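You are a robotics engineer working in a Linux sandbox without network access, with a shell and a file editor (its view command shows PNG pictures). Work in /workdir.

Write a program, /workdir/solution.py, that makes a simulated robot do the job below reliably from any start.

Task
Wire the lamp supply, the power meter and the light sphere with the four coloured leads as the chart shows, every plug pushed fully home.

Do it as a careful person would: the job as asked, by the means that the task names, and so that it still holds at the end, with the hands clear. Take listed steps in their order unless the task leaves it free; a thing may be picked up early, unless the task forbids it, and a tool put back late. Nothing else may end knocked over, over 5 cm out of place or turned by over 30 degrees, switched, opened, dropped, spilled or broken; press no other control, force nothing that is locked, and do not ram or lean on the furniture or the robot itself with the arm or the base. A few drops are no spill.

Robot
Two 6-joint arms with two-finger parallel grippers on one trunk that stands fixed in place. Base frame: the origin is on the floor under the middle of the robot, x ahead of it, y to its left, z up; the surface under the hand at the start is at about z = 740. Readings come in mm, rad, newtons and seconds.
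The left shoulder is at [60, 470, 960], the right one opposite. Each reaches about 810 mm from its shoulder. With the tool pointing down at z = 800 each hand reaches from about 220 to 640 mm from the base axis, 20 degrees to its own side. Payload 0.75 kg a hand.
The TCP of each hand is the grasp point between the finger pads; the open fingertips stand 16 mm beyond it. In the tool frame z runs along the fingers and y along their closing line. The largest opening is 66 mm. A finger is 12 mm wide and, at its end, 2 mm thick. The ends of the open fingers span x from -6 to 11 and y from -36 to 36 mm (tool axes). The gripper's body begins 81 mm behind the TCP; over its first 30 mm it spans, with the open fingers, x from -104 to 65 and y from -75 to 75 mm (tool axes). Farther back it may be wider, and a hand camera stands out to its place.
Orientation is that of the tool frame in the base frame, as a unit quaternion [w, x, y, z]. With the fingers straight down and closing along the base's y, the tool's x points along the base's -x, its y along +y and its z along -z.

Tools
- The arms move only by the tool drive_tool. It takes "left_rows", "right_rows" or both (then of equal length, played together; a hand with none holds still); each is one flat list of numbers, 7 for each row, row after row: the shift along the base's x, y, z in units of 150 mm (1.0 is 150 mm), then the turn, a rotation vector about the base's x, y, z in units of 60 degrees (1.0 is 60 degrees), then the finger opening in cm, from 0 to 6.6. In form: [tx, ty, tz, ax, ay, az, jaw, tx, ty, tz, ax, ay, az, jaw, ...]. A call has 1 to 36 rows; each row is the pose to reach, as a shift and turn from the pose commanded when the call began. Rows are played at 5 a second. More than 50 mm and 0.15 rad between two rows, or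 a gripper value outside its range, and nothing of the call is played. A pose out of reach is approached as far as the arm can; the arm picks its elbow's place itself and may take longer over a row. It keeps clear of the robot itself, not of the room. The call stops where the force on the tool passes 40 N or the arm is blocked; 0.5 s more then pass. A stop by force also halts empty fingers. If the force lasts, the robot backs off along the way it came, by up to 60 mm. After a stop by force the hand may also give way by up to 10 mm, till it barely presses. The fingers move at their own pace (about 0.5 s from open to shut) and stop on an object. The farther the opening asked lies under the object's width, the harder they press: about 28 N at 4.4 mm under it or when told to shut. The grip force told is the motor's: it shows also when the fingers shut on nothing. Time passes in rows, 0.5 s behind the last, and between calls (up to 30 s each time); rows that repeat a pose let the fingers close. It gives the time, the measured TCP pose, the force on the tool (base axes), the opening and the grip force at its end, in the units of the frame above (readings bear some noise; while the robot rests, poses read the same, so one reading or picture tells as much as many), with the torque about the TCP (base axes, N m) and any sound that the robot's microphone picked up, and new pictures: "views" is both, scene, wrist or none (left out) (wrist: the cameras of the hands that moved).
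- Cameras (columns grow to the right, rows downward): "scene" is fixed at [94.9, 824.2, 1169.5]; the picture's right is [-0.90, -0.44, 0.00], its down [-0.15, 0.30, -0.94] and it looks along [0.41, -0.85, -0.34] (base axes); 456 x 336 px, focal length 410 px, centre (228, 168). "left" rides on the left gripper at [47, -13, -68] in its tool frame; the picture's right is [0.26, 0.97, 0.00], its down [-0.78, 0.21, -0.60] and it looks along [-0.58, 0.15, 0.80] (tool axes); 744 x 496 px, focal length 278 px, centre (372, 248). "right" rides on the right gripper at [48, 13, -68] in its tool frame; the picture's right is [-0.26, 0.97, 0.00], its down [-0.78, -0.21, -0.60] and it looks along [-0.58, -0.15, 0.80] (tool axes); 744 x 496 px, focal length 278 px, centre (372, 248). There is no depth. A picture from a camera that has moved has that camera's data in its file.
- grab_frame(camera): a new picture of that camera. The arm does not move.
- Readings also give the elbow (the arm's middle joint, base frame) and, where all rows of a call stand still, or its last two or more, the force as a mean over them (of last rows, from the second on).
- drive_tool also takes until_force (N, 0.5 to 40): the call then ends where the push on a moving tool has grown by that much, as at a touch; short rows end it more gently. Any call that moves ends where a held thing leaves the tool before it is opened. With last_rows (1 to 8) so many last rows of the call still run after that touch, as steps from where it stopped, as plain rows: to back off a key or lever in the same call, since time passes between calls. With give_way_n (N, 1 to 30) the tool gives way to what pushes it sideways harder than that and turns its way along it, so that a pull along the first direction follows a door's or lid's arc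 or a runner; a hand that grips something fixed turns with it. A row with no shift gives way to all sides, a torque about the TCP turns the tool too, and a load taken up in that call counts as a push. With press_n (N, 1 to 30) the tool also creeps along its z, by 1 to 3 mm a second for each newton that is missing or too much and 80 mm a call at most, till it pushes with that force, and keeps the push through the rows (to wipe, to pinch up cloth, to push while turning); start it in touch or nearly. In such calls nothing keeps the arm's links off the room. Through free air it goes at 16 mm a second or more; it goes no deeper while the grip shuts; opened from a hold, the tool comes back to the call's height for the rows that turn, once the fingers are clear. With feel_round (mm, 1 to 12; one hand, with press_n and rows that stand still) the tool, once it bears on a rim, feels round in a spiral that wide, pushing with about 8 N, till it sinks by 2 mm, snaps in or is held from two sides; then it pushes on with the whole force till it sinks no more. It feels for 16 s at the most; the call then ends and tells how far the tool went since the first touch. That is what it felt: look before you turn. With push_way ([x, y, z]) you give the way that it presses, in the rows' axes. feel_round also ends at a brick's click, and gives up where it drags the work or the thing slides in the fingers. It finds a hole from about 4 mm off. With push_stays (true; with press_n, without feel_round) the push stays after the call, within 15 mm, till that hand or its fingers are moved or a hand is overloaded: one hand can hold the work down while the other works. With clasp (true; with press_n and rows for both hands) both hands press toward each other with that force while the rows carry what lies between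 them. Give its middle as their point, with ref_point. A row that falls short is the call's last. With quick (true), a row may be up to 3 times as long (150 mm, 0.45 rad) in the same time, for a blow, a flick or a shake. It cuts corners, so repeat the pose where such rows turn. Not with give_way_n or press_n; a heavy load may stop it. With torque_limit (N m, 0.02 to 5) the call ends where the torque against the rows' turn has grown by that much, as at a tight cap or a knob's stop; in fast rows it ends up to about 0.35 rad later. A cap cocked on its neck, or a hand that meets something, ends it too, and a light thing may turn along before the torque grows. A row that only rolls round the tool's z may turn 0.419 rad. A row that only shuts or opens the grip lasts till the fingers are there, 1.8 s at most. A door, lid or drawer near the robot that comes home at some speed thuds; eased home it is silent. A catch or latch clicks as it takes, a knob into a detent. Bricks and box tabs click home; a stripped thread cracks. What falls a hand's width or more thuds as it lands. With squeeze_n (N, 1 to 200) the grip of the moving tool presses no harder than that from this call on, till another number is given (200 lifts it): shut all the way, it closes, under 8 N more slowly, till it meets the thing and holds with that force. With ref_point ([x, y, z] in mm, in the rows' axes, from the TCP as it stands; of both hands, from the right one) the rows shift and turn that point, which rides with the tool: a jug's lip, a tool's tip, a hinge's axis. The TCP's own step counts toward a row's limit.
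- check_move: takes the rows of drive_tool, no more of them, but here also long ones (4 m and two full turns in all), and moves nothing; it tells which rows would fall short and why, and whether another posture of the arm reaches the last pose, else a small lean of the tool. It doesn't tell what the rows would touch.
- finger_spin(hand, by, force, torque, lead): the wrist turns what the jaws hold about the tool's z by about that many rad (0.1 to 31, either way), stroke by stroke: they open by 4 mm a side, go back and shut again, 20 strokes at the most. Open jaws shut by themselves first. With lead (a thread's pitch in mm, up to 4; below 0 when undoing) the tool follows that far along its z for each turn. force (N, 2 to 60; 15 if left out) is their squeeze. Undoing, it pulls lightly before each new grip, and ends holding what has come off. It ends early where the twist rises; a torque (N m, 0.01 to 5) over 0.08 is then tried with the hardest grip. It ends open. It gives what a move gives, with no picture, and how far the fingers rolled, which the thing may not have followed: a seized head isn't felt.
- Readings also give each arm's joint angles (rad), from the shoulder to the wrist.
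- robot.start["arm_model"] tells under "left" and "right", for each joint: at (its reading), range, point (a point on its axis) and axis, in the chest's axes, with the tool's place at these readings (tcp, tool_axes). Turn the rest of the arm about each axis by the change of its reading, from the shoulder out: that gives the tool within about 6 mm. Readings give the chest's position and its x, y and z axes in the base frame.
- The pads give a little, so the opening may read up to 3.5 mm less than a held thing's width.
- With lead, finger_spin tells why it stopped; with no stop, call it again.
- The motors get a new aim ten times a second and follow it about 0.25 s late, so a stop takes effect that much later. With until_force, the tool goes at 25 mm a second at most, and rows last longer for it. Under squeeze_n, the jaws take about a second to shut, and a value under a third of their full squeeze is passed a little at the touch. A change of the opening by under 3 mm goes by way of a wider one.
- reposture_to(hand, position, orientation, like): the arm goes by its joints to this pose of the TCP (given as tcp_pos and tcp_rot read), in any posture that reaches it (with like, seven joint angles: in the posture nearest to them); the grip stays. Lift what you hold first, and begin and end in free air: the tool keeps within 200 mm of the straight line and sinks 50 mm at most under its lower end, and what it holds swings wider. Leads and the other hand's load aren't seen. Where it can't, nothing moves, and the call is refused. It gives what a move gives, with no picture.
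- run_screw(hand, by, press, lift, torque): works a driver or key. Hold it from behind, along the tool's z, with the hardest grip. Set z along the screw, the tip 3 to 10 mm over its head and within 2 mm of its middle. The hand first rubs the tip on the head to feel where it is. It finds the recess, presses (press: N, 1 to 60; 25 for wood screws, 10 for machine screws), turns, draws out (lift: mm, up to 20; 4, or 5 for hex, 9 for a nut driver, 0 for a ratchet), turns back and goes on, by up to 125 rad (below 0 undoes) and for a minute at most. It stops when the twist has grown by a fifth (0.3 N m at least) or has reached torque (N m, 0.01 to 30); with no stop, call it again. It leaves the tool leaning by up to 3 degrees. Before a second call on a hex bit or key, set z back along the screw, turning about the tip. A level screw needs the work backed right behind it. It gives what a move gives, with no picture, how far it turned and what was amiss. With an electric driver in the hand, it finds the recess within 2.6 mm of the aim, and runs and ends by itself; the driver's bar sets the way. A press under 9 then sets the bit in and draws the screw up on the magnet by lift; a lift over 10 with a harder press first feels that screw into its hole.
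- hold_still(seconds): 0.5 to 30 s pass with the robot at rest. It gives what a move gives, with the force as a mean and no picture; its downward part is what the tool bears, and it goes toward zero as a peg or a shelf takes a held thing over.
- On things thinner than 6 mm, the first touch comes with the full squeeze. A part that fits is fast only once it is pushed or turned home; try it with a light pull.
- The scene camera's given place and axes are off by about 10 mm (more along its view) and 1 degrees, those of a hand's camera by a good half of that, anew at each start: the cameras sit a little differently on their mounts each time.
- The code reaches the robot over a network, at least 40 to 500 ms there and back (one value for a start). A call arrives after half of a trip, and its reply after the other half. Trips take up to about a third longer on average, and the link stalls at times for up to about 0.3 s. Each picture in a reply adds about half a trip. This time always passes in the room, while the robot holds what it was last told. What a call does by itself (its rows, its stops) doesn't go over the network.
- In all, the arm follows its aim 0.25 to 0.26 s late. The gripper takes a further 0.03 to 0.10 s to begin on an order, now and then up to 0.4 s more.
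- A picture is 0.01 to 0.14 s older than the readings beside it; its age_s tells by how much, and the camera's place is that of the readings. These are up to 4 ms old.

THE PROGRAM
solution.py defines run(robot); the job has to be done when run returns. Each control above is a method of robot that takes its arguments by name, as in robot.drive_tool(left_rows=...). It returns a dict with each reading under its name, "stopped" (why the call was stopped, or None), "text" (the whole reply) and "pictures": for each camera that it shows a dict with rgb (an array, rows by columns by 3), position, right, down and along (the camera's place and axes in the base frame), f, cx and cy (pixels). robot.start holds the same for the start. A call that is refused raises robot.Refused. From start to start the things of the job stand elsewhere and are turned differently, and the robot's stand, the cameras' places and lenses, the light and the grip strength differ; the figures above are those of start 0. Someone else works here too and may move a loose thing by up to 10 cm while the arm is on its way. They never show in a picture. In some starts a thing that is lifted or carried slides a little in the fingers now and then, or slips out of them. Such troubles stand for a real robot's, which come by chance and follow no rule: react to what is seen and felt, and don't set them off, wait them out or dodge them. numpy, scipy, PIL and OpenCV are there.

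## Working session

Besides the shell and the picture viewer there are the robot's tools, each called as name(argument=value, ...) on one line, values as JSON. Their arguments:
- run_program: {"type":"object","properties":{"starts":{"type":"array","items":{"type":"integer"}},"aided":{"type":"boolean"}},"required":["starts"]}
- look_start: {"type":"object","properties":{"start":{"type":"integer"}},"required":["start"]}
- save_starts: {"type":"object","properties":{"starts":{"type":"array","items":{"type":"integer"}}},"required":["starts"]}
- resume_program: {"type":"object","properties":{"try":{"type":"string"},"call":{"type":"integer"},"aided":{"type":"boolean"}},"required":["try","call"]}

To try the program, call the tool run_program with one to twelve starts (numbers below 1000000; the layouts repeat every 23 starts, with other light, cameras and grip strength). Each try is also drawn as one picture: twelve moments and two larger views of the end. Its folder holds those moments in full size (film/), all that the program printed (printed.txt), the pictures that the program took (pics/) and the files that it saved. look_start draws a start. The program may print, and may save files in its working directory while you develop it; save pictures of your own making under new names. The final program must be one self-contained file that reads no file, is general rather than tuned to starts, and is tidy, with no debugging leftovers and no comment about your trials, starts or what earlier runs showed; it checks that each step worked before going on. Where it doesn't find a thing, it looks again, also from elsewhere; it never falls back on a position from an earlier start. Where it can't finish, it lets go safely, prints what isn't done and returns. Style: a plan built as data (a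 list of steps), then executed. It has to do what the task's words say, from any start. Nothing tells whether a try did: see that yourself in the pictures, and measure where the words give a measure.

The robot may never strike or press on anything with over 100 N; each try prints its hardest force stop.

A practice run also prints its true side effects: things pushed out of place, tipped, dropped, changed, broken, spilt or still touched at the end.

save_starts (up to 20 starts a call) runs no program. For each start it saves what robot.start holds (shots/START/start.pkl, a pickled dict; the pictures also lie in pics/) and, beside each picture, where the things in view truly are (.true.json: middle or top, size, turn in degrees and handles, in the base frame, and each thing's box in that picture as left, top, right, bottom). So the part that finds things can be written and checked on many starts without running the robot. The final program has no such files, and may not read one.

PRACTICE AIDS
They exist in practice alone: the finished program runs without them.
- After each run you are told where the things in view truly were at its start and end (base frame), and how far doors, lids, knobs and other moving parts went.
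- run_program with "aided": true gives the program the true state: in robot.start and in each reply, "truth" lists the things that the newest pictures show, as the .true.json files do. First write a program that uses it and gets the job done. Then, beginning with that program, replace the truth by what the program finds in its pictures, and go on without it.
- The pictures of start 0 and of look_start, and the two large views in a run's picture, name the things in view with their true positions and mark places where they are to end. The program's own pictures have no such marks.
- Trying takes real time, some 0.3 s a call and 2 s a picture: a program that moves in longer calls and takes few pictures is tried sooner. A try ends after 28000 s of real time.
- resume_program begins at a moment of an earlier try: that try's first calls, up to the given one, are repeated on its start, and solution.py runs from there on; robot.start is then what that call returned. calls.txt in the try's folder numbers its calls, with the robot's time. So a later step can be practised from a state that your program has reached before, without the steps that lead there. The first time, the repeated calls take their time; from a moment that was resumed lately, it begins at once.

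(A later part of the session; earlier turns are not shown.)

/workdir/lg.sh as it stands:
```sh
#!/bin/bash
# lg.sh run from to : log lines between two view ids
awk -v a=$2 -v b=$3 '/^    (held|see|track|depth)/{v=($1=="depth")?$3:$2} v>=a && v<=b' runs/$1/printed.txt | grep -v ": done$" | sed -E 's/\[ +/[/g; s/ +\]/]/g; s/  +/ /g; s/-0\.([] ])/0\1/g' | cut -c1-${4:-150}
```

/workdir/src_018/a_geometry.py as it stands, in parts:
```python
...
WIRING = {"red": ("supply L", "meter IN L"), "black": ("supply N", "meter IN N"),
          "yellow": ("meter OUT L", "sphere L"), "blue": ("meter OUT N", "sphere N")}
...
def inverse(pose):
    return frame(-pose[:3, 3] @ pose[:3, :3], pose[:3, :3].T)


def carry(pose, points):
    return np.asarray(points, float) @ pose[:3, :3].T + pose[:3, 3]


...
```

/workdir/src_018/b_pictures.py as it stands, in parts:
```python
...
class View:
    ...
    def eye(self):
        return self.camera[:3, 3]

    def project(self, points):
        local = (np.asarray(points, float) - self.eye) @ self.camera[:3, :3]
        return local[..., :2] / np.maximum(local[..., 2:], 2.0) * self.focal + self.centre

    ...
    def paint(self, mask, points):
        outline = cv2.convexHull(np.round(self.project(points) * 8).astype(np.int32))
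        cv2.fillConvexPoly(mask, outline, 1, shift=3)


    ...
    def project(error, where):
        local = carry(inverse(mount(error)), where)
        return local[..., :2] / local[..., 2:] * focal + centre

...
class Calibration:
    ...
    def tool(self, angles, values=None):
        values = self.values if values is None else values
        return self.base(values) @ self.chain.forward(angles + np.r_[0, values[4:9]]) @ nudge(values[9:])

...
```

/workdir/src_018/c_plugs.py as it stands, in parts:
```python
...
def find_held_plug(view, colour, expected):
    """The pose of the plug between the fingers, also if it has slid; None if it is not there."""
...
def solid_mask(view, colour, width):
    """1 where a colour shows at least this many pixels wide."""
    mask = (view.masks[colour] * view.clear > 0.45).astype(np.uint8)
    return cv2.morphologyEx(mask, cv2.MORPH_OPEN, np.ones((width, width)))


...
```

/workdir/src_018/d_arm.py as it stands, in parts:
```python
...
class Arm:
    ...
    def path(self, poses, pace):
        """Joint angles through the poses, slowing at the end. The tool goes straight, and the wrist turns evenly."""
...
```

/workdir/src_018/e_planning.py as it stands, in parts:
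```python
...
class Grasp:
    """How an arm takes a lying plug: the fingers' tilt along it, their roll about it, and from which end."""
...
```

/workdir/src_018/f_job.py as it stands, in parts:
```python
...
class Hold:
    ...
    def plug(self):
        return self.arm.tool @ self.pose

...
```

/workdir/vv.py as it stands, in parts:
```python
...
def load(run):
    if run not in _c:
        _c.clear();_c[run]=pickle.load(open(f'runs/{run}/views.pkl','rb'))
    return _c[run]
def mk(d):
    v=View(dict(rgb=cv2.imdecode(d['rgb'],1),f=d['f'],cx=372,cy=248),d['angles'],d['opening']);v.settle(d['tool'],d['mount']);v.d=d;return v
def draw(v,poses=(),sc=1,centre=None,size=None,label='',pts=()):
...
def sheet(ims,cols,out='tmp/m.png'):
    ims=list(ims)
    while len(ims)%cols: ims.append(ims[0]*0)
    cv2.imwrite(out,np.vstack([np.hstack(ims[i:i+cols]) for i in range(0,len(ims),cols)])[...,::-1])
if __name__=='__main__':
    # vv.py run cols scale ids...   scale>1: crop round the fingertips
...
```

```bash
cd /workdir; grep ORDER runs/018_start177/printed.txt | cut -c1-80; ./lg.sh 018_start177 42 52 150 | grep -v "hole"; grep "depth 3" runs/018_start177/printed.txt; python3 vv.py 018_start177 3 0.6 48 49 51 57 60 68 018_start183 135 018_start178 147 018_start181 73
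```

```text
ORDER [2, 3, 0, 1, 5, 4, 6, 7] [ 1.  0.  1.  0.  0. -1.  0. -1.] 0(-132,150,7.0 
ORDER [0] [ 1.  5.  3.  4.  7.  6.  8. 10.] 0(-168,122,6.7 y84 u1 r3)
 held 42 m0.88 slip [0 -0.1 0. -0.2 0.] pads [-4.2 -0.5 2.1] up 0.4 tip [-4.2 34.8 44.8]
 held 43 m0.75 slip [0 -0.1 0.1 -0.4 -0.1] pads [-4.2 -0.5 2.] up 0.6 tip [3.4 35.1 45.4]
 push [4.1 0. 0.] (2, 0, 0) went [3. 0.1 0.] F [-6.6 6.4 1.9]
 held 44 m0.75 slip [-0.2 -0.2 0.3 -0.2 -0.1] pads [-4.1 -0.4 1.7] up 0.5 tip [5.9 34.6 45.1]
 !call 105 {'heard': 'snap'}
 push [12. 0. 0.] [11.7 -1.9 1.1] went [12.7 0.4 0.4] F [-18.3 10.3 0]
 push [1.5 0. 0.] [2. 2. -0.8] went [0.2 -0.1 -0.1] F [-23. 10.9 1.8]
 depth 3 45 17.9
 see 46 look_ red(-126,152,7.3 y9 u-0 r-0)
 TAKE 0 red (-126,152,7.3 y9 u-0 r-0) left tilt 23 roll 0 yaw 0.0 cost 0.6 call 112
 see 47 hover red(-127,151,7.1 y9 u0 r-0)
 down err [-1.6 3.5 0.4] tips 14.1 F [-1.1 0.9 2.5]
 track 48 (-127,152,7.2 y10 u-1 r3)
connect supply L: another lead lies over the red plug
 DRAW_OUT 0
 see 49 look_ red(-126,151,7.3 y9 u0 r-1)
 down err [-0.1 -1.6 -4.5] tips 6.8 F [1.2 -1.2 3.2]
 down err [1.2 -0.4 -4.3] tips 1.5 F [-3.4 2.7 5.7]
 down err [0.1 -1.1 -4.3] tips 1.3 F [-1.9 1.6 5.9]
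 push [0 0 -1] (0, 0, -2) went [0 0 -0.1] F [-3.3 4.4 9.2]
 grip 3.1 tips [-160.1 144.1 1.4] [-0.1 0.6 11.1]
 !call 131 stopped in row 5 (left hand): the force on the tool passed its limit at 40 N (th 
 !call 132 stopped in row 4 (left hand): the force on the tool passed its limit at 40 N (th 
connect supply L: the left hand met something on its way
 DRAW_OUT 0
 see 51 look_ red(-157,232,7.0 y106 u0 r7) black(-154,302,6.7 y67 u1 r1)
 down err [-4.6 5.9 -5.2] tips 4.7 F [-1.1 -0.3 3.8]
 down err [-4.7 4.1 -3.8] tips 1.4 F [-3.5 5. 5.]
 down err [-2.3 3.9 -2.6] tips 1.2 F [-2.8 2.6 8.7]
 down err [-5.2 5.3 -1.3] tips 1.3 F [-7. 8.2 15.3]
 grip 2.4 tips [-146.4 195.5 2.] [-3.5 5.7 9.9]
 DRAWN (-134,166,6.5 y111 u-0 r0)
    depth 3 45 17.9
    depth 3 158 15.7
    depth 3 185 15.8
```

View /workdir/tmp/m.png

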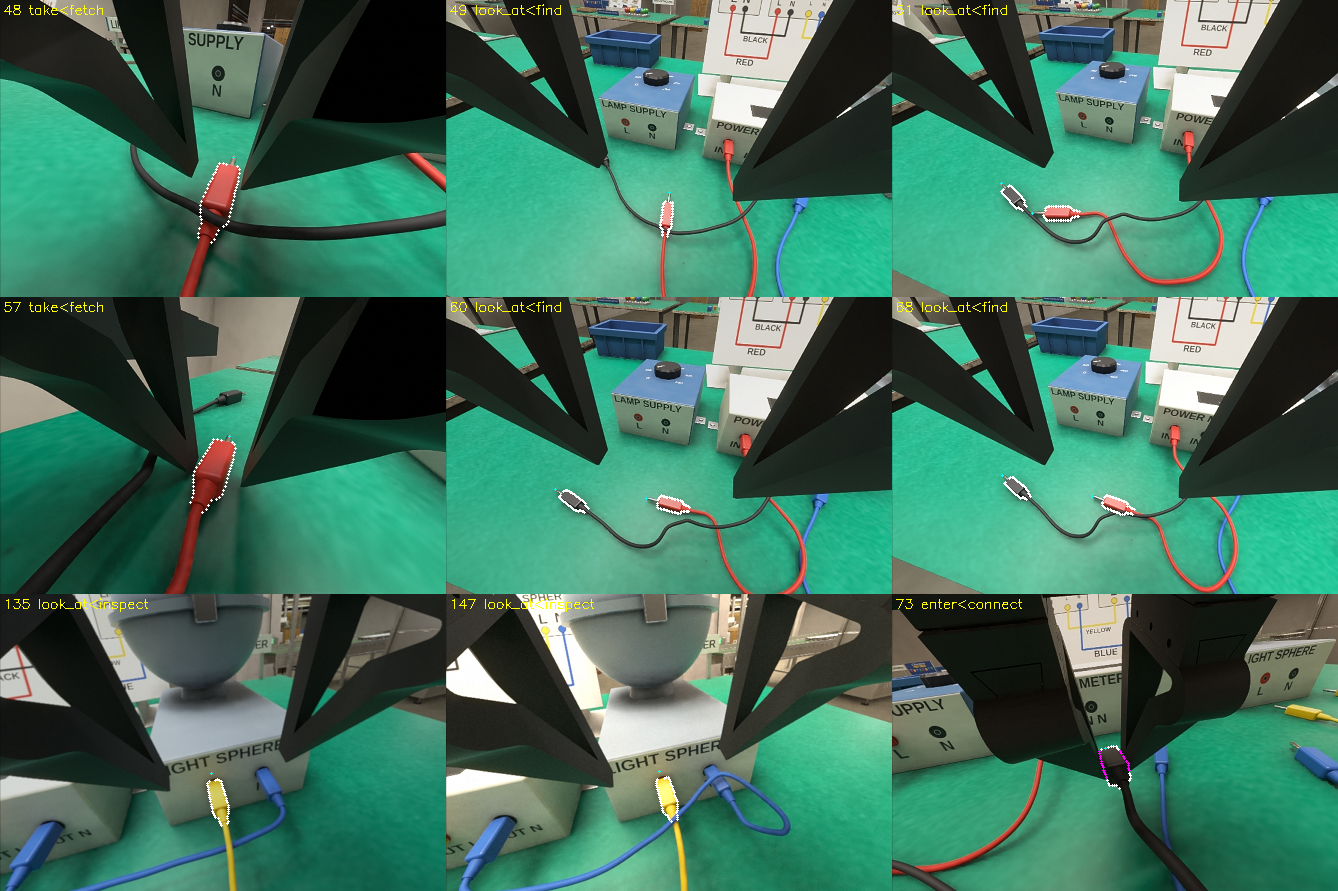

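```bash
cd /workdir && grep -E "ORDER|upper" runs/018_start183/printed.txt | cut -c1-80; grep -E "TAKE|LAY" runs/018_start183/printed.txt; grep -n -B3 -A6 "TAKE 5" runs/018_start183/printed.txt | grep "see\|over" | cut -c1-100; ./lg.sh 018_start178 121 136 130 | grep "TAKE\|DRAWN\|see\|over"; python3 vv.py 018_start177 6 1.4 58 59 66 67 75 76
```

```text
    upper 12 ('red', 'blue') [-177.5  -41.     0. ] red
ORDER [7, 0, 2, 5, 4, 6, 3, 1] [ 1.  0.  1.  0.  0. -1.  0. -1.] 0(-85,62,7.1 y-
  TAKE 7 blue (-41,-126,6.5 y9 u-0 r-2) right tilt 35 roll 0 yaw 0.0 cost 1.3 call 28
  TAKE 0 red (-85,62,7.1 y-18 u0 r-11) left tilt 23 roll 0 yaw 0.0 cost 0.6 call 53
  TAKE 2 red (-87,-47,6.7 y-74 u-0 r9) left tilt 23 roll 0 yaw 0.0 cost 0.4 call 87
  TAKE 5 blue (-66,2,6.4 y42 u0 r-2) right tilt 23 roll 0 yaw 0.0 cost 0.4 call 114
  TAKE 4 yellow (-94,-201,6.9 y-18 u2 r4) right tilt 23 roll 0 yaw 0.0 cost 1.0 call 146
  TAKE 6 yellow (-131,-313,6.7 y-78 u-0 r-1) right tilt 35 roll 0 yaw 0.0 cost 1.2 call 183
  TAKE 3 black (-107,207,6.8 y22 u1 r2) left tilt 23 roll 0 yaw 0.0 cost 1.0 call 212
  TAKE 1 black (-133,318,7.2 y76 u-1 r5) left tilt 23 roll 0 yaw 0.0 cost 0.4 call 248
  LAY (-70,215,6.5 y0 u-0 r0) call 263
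  TAKE 1 black (-64,219,6.4 y9 u-0 r-2) left tilt 23 roll 0 yaw 0.0 cost 0.4 call 269
98-    see 48 hover blue(-77,4,6.6 y68 u-1 r1)
99-    see 49 hover blue(-77,5,6.5 y67 u-2 r-1)
 see 122 look_ blue(-103,-150,6.3 y-2 u-0 r-2)
 TAKE 7 blue (-103,-150,6.3 y-2 u-0 r-2) right tilt 35 roll 0 yaw 0.0 cost 1.9 call 326
 see 123 hover blue(-107,-150,9.6 y-3 u-6 r-5)
connect sphere N: another lead lies over the blue plug
 see 125 look_ blue(-103,-150,6.4 y-2 u-0 r-1)
 DRAWN (-170,-212,6.5 y58 u-0 r0)
 see 127 look_ blue(-202,-205,6.4 y107 u-1 r-10)
 TAKE 7 blue (-202,-205,6.4 y107 u-1 r-10) right tilt 29 roll 0 yaw 0.0 cost 1.7 call 351
 see 128 hover blue(-202,-204,6.3 y106 u-4 r1)
```

View /workdir/tmp/m.png

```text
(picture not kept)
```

```bash
cd /workdir && cat > t19.py <<'EOF'
from vv import *
import glob,os,re
ims=[]
for f in sorted(sum((glob.glob(f'runs/{p}_*/printed.txt') for p in('012','013','014','017','018')),[])):
    run=f.split('/')[1];last=None
    if run=='018_start177': continue
    for l in open(f):
        if l.startswith('    over'): last=int(l.split()[1])
        if 'hangs over' in l and last:
            v=mk(load(run)[last]);ims.append(draw(v,[],1.2,v.project(carry(v.tool,[-2,0,12])),(180,200),f"{run[:3]}_{run[9:]}:{last}"))
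sheet(ims,7)
EOF
python3 t19.py
```

```text
(no output)
```

View /workdir/tmp/m.png

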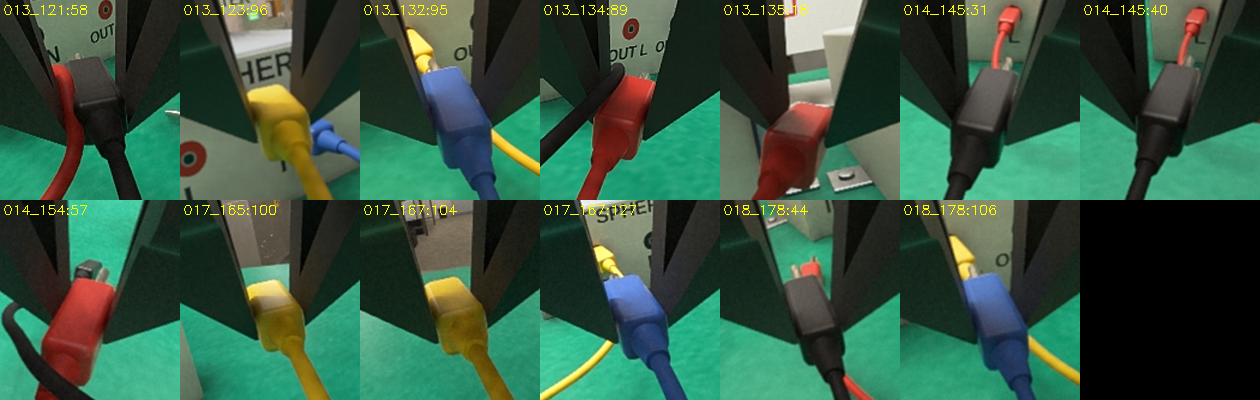

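```bash
cd /workdir && cat > t20.py <<'EOF'
from vv import *
import glob,os
from multiprocessing import Pool
def areas(v,colour,plug,box,width):
    zone=np.zeros(v.clear.shape,np.uint8);v.paint(zone,carry(plug,list(itertools.product(*box))))
    a=(np.linalg.norm(plug[:3,3]-v.eye)/v.focal)**2
    return np.array([(solid_mask(v,o,width)*zone).sum()*a*(o!=colour) for o in WIRING])
def one(run):
    import re
    D=load(run);out=[];takes=[]
    for l in open(f'runs/{run}/printed.txt'):
        if l.startswith('  TAKE'):
            w=l.split();takes.append((int(w[-1]),w[2],float(w[w.index('tilt')+1]),float(w[w.index('yaw')+1])))
    seq=[]
    for i,d in enumerate(D):
        if d['tag'].startswith('take') and d['opening']<19:
            _,c,tilt,yaw=[t for t in takes if t[0]<=d['call']][-1];v=mk(d)
            e=v.tool@inverse(Grasp(None,tilt,0,yaw).tool(np.eye(4)));p=find_held_plug(v,c,e);ok=p is not None;p=p if ok else e
            seq.append((i,c,ok,areas(v,c,p,((-15,15),(-5.5,5.5),(0,6)),6),areas(v,c,p,((-10,28),(-9,9),(2,14)),10)))
        elif seq:
            if max(s[3].max() for s in seq)>2 or len(seq)>1 and np.min([s[4] for s in seq],0).max()>5:
                out.append(f"{run} {seq[0][1]} "+' '.join(f"{s[0]}{'' if s[2] else '?'}: body {s[3].max():.0f} wide {s[4].round().astype(int)}" for s in seq))
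            seq=[]
    return out
if __name__=='__main__':
    runs=[os.path.basename(r) for p in ('013','014','016','017','018') for r in sorted(glob.glob(f'runs/{p}_*'))]
    print(*sum(Pool(2).map(one,runs),[]),sep='\n')
EOF
python3 t20.py
```

```text
013_start117 red 39: body 0 wide [ 0  0  0 14] 40: body 0 wide [ 0  0  0 41]
013_start121 black 57: body 22 wide [27  0  0  0] 58: body 17 wide [29  0  0  0]
013_start132 blue 94: body 0 wide [ 0  0 40  0] 95: body 1 wide [ 0  0 72  0]
014_start143 yellow 102: body 0 wide [0 0 0 7] 103: body 0 wide [ 0  0  0 58]
014_start154 red 56: body 0 wide [ 0 31  0  0] 57: body 0 wide [ 0 20  0  0]
016_start154 red 57: body 0 wide [ 0 94  0  0] 58: body 0 wide [  0 124   0   0]
017_start162 red 46?: body 0 wide [ 0  0 13 29] 47: body 0 wide [ 0  0  0 43]
017_start169 yellow 117: body 46 wide [0 0 0 0] 118: body 0 wide [ 0  0  0 49]
017_start172 black 67: body 3 wide [0 0 0 0] 68: body 0 wide [0 0 0 0]
018_start174 blue 98: body 0 wide [0 0 0 0] 99: body 0 wide [0 0 0 0] 100?: body 6 wide [0 0 0 0]
018_start177 red 58: body 0 wide [ 0 36  0  0] 59: body 0 wide [ 0 30  0  0]
018_start177 red 66: body 67 wide [ 0 58  0  0] 67: body 69 wide [ 0 54  0  0]
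018_start178 black 43: body 0 wide [67  0  0  0] 44: body 0 wide [19  0  0  0]
018_start178 blue 105: body 0 wide [ 0  0 39  0] 106: body 1 wide [ 0  0 27  0]
018_start182 blue 66: body 6 wide [0 0 0 0]
```

```bash
cd /workdir && python3 vv.py 018_start183 3 0.6 47 55 62 76 132 133; ./lg.sh 018_start181 50 95 130 | grep "TAKE\|DRAWN\|held\|LAY\|connect\|GRIP\|!call"
```

```text
 held 51 m1.00 slip [0.6 -0.5 -0.1 -1. 0.1] pads [-4.9 0.5 5.] up 0.9 tip [-69.6 194.5 32.]
 held 52 m0.88 slip [0.5 -0.4 -0.1 -0.4 -0.7] pads [-5. 0.5 5.1] up 0.3 tip [-15.7 40.3 44.2]
 held 53 m1.00 slip [0.6 -0.2 -0.6 -0.5 -0.4] pads [-5.3 0.5 5.6] up 0.1 tip [-3.7 34.9 44.7]
connect meter IN N: the black plug sits badly in the fingers
 LAY (-70,135,6.5 y0 u-0 r0) call 129
 TAKE 3 black (-41,143,6.4 y9 u-1 r-3) right tilt 29 roll 0 yaw 0.0 cost 2.2 call 139
 GRIP 11.8 33.5
 held 62 m0.86 slip [2.2 -0.3 1.4 -0.3 10.5] pads [-1.7 0.3 4.7] up -10.0 tip [-27.8 141.6 27.3]
 held 63 m0.82 slip [1.5 -0.2 -0.7 -0.1 -1.1] pads [-3.1 0.4 5.5] up 1.5 tip [-12.6 41.7 39.3]
connect meter IN N: the black plug sits badly in the fingers
 LAY (-105,35,6.5 y0 u-0 r0) call 157
 TAKE 3 black (-106,35,6.3 y1 u-1 r-1) right tilt 23 roll 0 yaw 0.0 cost 0.5 call 168
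 GRIP 11.9 32.7
 held 73 m1.00 slip [3.7 -0.3 1.2 -0.1 14.6] pads [-0.5 0.2 -1.8] up -13.5 tip [-96.1 31.5 39.7]
 !call 184 stopped in row 8 (right hand): the held thing left the tool; the commanded pose 
connect meter IN N: the right hand lost what it held
 DRAWN (-159,57,6.5 y-50 u-0 r0)
 TAKE 3 black (-171,55,6.6 y-56 u-1 r-6) right tilt 23 roll -10 yaw 0.0 cost 1.1 call 222
 GRIP 11.8 33.3
 held 94 m1.00 slip [1.1 -0.6 -1.8 0. 4.9] pads [-8.9 0.7 7.3] up 11.5 tip [-156.5 38.3 49.2]
connect meter IN N: the black plug sits badly in the fingers
 LAY (-105,35,6.5 y0 u-0 r0) call 243
```

View /workdir/tmp/m.png

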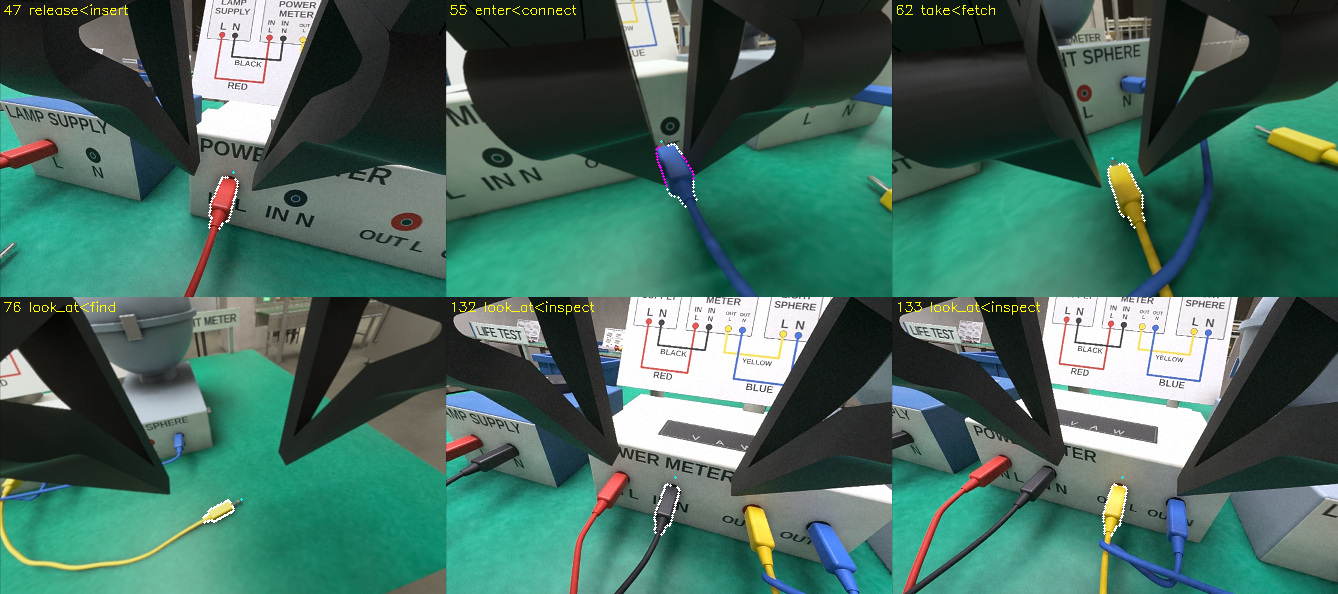

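```bash
cd /workdir && grep CAL runs/018_start181/printed.txt; ./lg.sh 018_start181 45 51 130 ; ./lg.sh 018_start181 57 62 130;  ./lg.sh 018_start181 66 94 130 | grep -v "see [0-9]* look_ *$" | cut -c1-110; python3 vv.py 018_start181 7 1.2 49 50 51 60 62 71 73 89 90 91 92 94
```

```text
  CAL left [-456.5   98.4 -739.2] [ -3.7   1.8   0.3 -14.2   3.  100.3] mount [ 50.2 -11.7 -68.4] 6
  CAL right [-458.6   99.6 -739.7] [-13.   -1.2  -0.8  38.6 -52.4  46.6] mount [ 52.7  12.2 -81.2] 6
 see 45 hover black(-89,196,6.2 y4 u1 r-0)(-101,322,8.9 y2 u0 r8)
 down err [1.2 -4.9 -5.8] tips 6.3 F [-5.7 -11.1 3.8]
 track 46 (-88,196,5.4 y4 u1 r0)
 down err [0.6 1.6 7.8] tips 13.2 F [-8.9 -18. 13.1]
 track 47 (-87,198,5.1 y4 u2 r0)
 down err [1. 1.1 0.1] tips 5.9 F [-1. -1.8 1.6]
 track 48 (-86,198,5.1 y3 u2 r1)
 down err [-0.6 -0.9 -3.] tips 1.4 F [-5.9 -11.4 2.7]
 track 49 (-87,198,5.2 y3 u2 r-0)
 GRIP 12.0 32.6
 ENTER 3 right [0.4 0.] call 122
 held 51 m1.00 slip [0.6 -0.5 -0.1 -1. 0.1] pads [-4.9 0.5 5.] up 0.9 tip [-69.6 194.5 32.]
 track 57 (-40,143,8.3 y9 u-9 r-1)
 down err [-1.7 -4.8 -9.5] tips 0.8 F [-7.6 -13.7 3.5]
 track 58 (-39,143,7.8 y9 u-9 r-3)
 down err [-0.7 -5. -9.1] tips 3.9 F [-5.5 -9.6 3.1]
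 track 59 (-38,143,6.6 y10 u-5 r-3)
 down err [-0.8 -0.4 -2.8] tips 7.6 F [-4.9 -8. 3.3]
 track 60 (-42,142,7.1 y10 u1 r-7)
 GRIP 11.8 33.5
 ENTER 3 right [1. 0.] call 153
 held 62 m0.86 slip [2.2 -0.3 1.4 -0.3 10.5] pads [-1.7 0.3 4.7] up -10.0 tip [-27.8 141.6 27.3]
 see 66 look_ black(-110,247,6.4 y75 u-0 r-6)(-106,35,6.3 y1 u-1 r-1) blue(-83,-24,6.3 y-23 u-1 r0)(-133,-144,
 TAKE 3 black (-106,35,6.3 y1 u-1 r-1) right tilt 23 roll 0 yaw 0.0 cost 0.5 call 168
 see 67 hover black(-106,36,10.9 y1 u-16 r-4) blue(-132,-145,6.5 y-20 u1 r3)
 down err [0 -3.6 -1.6] tips 18.0 F [0.5 0.8 2.9]
 track 68 (-105,35,8.2 y2 u-12 r-3)
 down err [-2.6 -3.4 -1.5] tips 4.6 F [-0.9 0.4 3.]
 track 69 (-105,35,6.4 y2 u-4 r1)
 down err [0.1 0.9 0.] tips 3.4 F [-2.8 -3.7 2.3]
 track 70 (-105,34,7.8 y3 u2 r-24)
 down err [0.5 -0.2 -0.1] tips 2.3 F [-3.5 -5.6 4.]
 track 71 (-109,35,8.3 y3 u1 r-2)
 GRIP 11.9 32.7
 ENTER 3 right [1.3 0.] call 182
 held 73 m1.00 slip [3.7 -0.3 1.2 -0.1 14.6] pads [-0.5 0.2 -1.8] up -13.5 tip [-96.1 31.5 39.7]
 !call 184 stopped in row 8 (right hand): the held thing left the tool; the commanded pose 
connect meter IN N: the right hand lost what it held
 DRAW_OUT 3
 see 74 look_ black(-113,241,6.9 y59 u0 r15)
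 see 75 look_ blue(-83,-24,6.5 y-23 u-0 r-4)
 see 76 look_ black(-111,18,6.9 y-7 u0 r-1) blue(-83,-24,6.2 y-23 u-0 r-1)(-133,-144,6.4 y-23 u-0 r-1)
 see 77 look_ black(-110,16,6.5 y1 u-1 r7) blue(-83,-24,6.6 y-22 u0 r3)
 see 79 look_ black(-110,19,6.3 y-8 u-1 r-1) yellow(-51,-241,6.6 y11 u-0 r-2) blue(-133,-144,6.7 y-22 u1 r2)(-
 see 80 look_ black(-111,19,6.4 y-8 u-1 r-3) blue(-83,-23,6.4 y-23 u-0 r4)
 see 81 look_ black(-111,245,7.0 y59 u0 r12)
 down err [-1. -7.1 -5.1] tips 6.2 F [-0.2 0.7 3.1]
 down err [-3.4 -6.2 -4.7] tips 1.7 F [0.8 -0.5 3.3]
 down err [-2.6 -7.4 -5.] tips 1.0 F [-0.7 -1.4 3.3]
 push [0 0 -1] (0, 0, -2) went [0. 0. 0.] F [-1.1 -1.1 9.3]
 grip 1.5 tips [-149.5 24.5 0.6] [-2.7 -4.7 8.1]
 DRAWN (-159,57,6.5 y-50 u-0 r0)
 see 83 look_ black(-118,242,6.6 y59 u0 r5)
 see 84 look_ black(-118,242,6.7 y65 u1 r0)(-171,55,6.6 y-56 u-1 r-6) blue(-133,-144,6.4 y-22 u-0 r-0)
 TAKE 3 black (-171,55,6.6 y-56 u-1 r-6) right tilt 23 roll -10 yaw 0.0 cost 1.1 call 222
 see 85 hover black(-172,55,11.4 y-49 u-16 r-0)
 see 86 hover black(-173,51,6.7 y-44 u2 r-26) blue(-84,-23,6.4 y-22 u0 r1)
 see 87 hover black(-173,55,11.3 y-50 u-15 r-4) blue(-84,-23,6.8 y-22 u0 r-2)
 see 88 hover black(-173,54,11.0 y-50 u-16 r-5) blue(-84,-23,6.5 y-22 u0 r0)
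 down err [0.2 -1.5 -0.3] tips 18.1 F [0.5 0.7 3.2]
 track 89 (-172,51,6.7 y-47 u-1 r-8)
 down err [-1. 3.3 1.6] tips 2.2 F [-3.9 -9.3 2.6]
 track 90 (-171,54,11.7 y-50 u-21 r-3)
 down err [-0.3 -1.9 0.5] tips 6.4 F [0.4 0.1 2.]
 track 91 (-172,54,12.0 y-50 u-19 r-1)
 down err [-2.9 -0.7 0.5] tips 7.7 F [-0.2 -0.2 2.9]
 track 92 (-172,52,6.8 y-45 u-2 r11)
 GRIP 11.8 33.3
 ENTER 3 right [1.2 0.] call 242
 held 94 m1.00 slip [1.1 -0.6 -1.8 0. 4.9] pads [-8.9 0.7 7.3] up 11.5 tip [-156.5 38.3 49.2]
connect meter IN N: the black plug sits badly in the fingers
 LAY (-105,35,6.5 y0 u-0 r0) call 243
```

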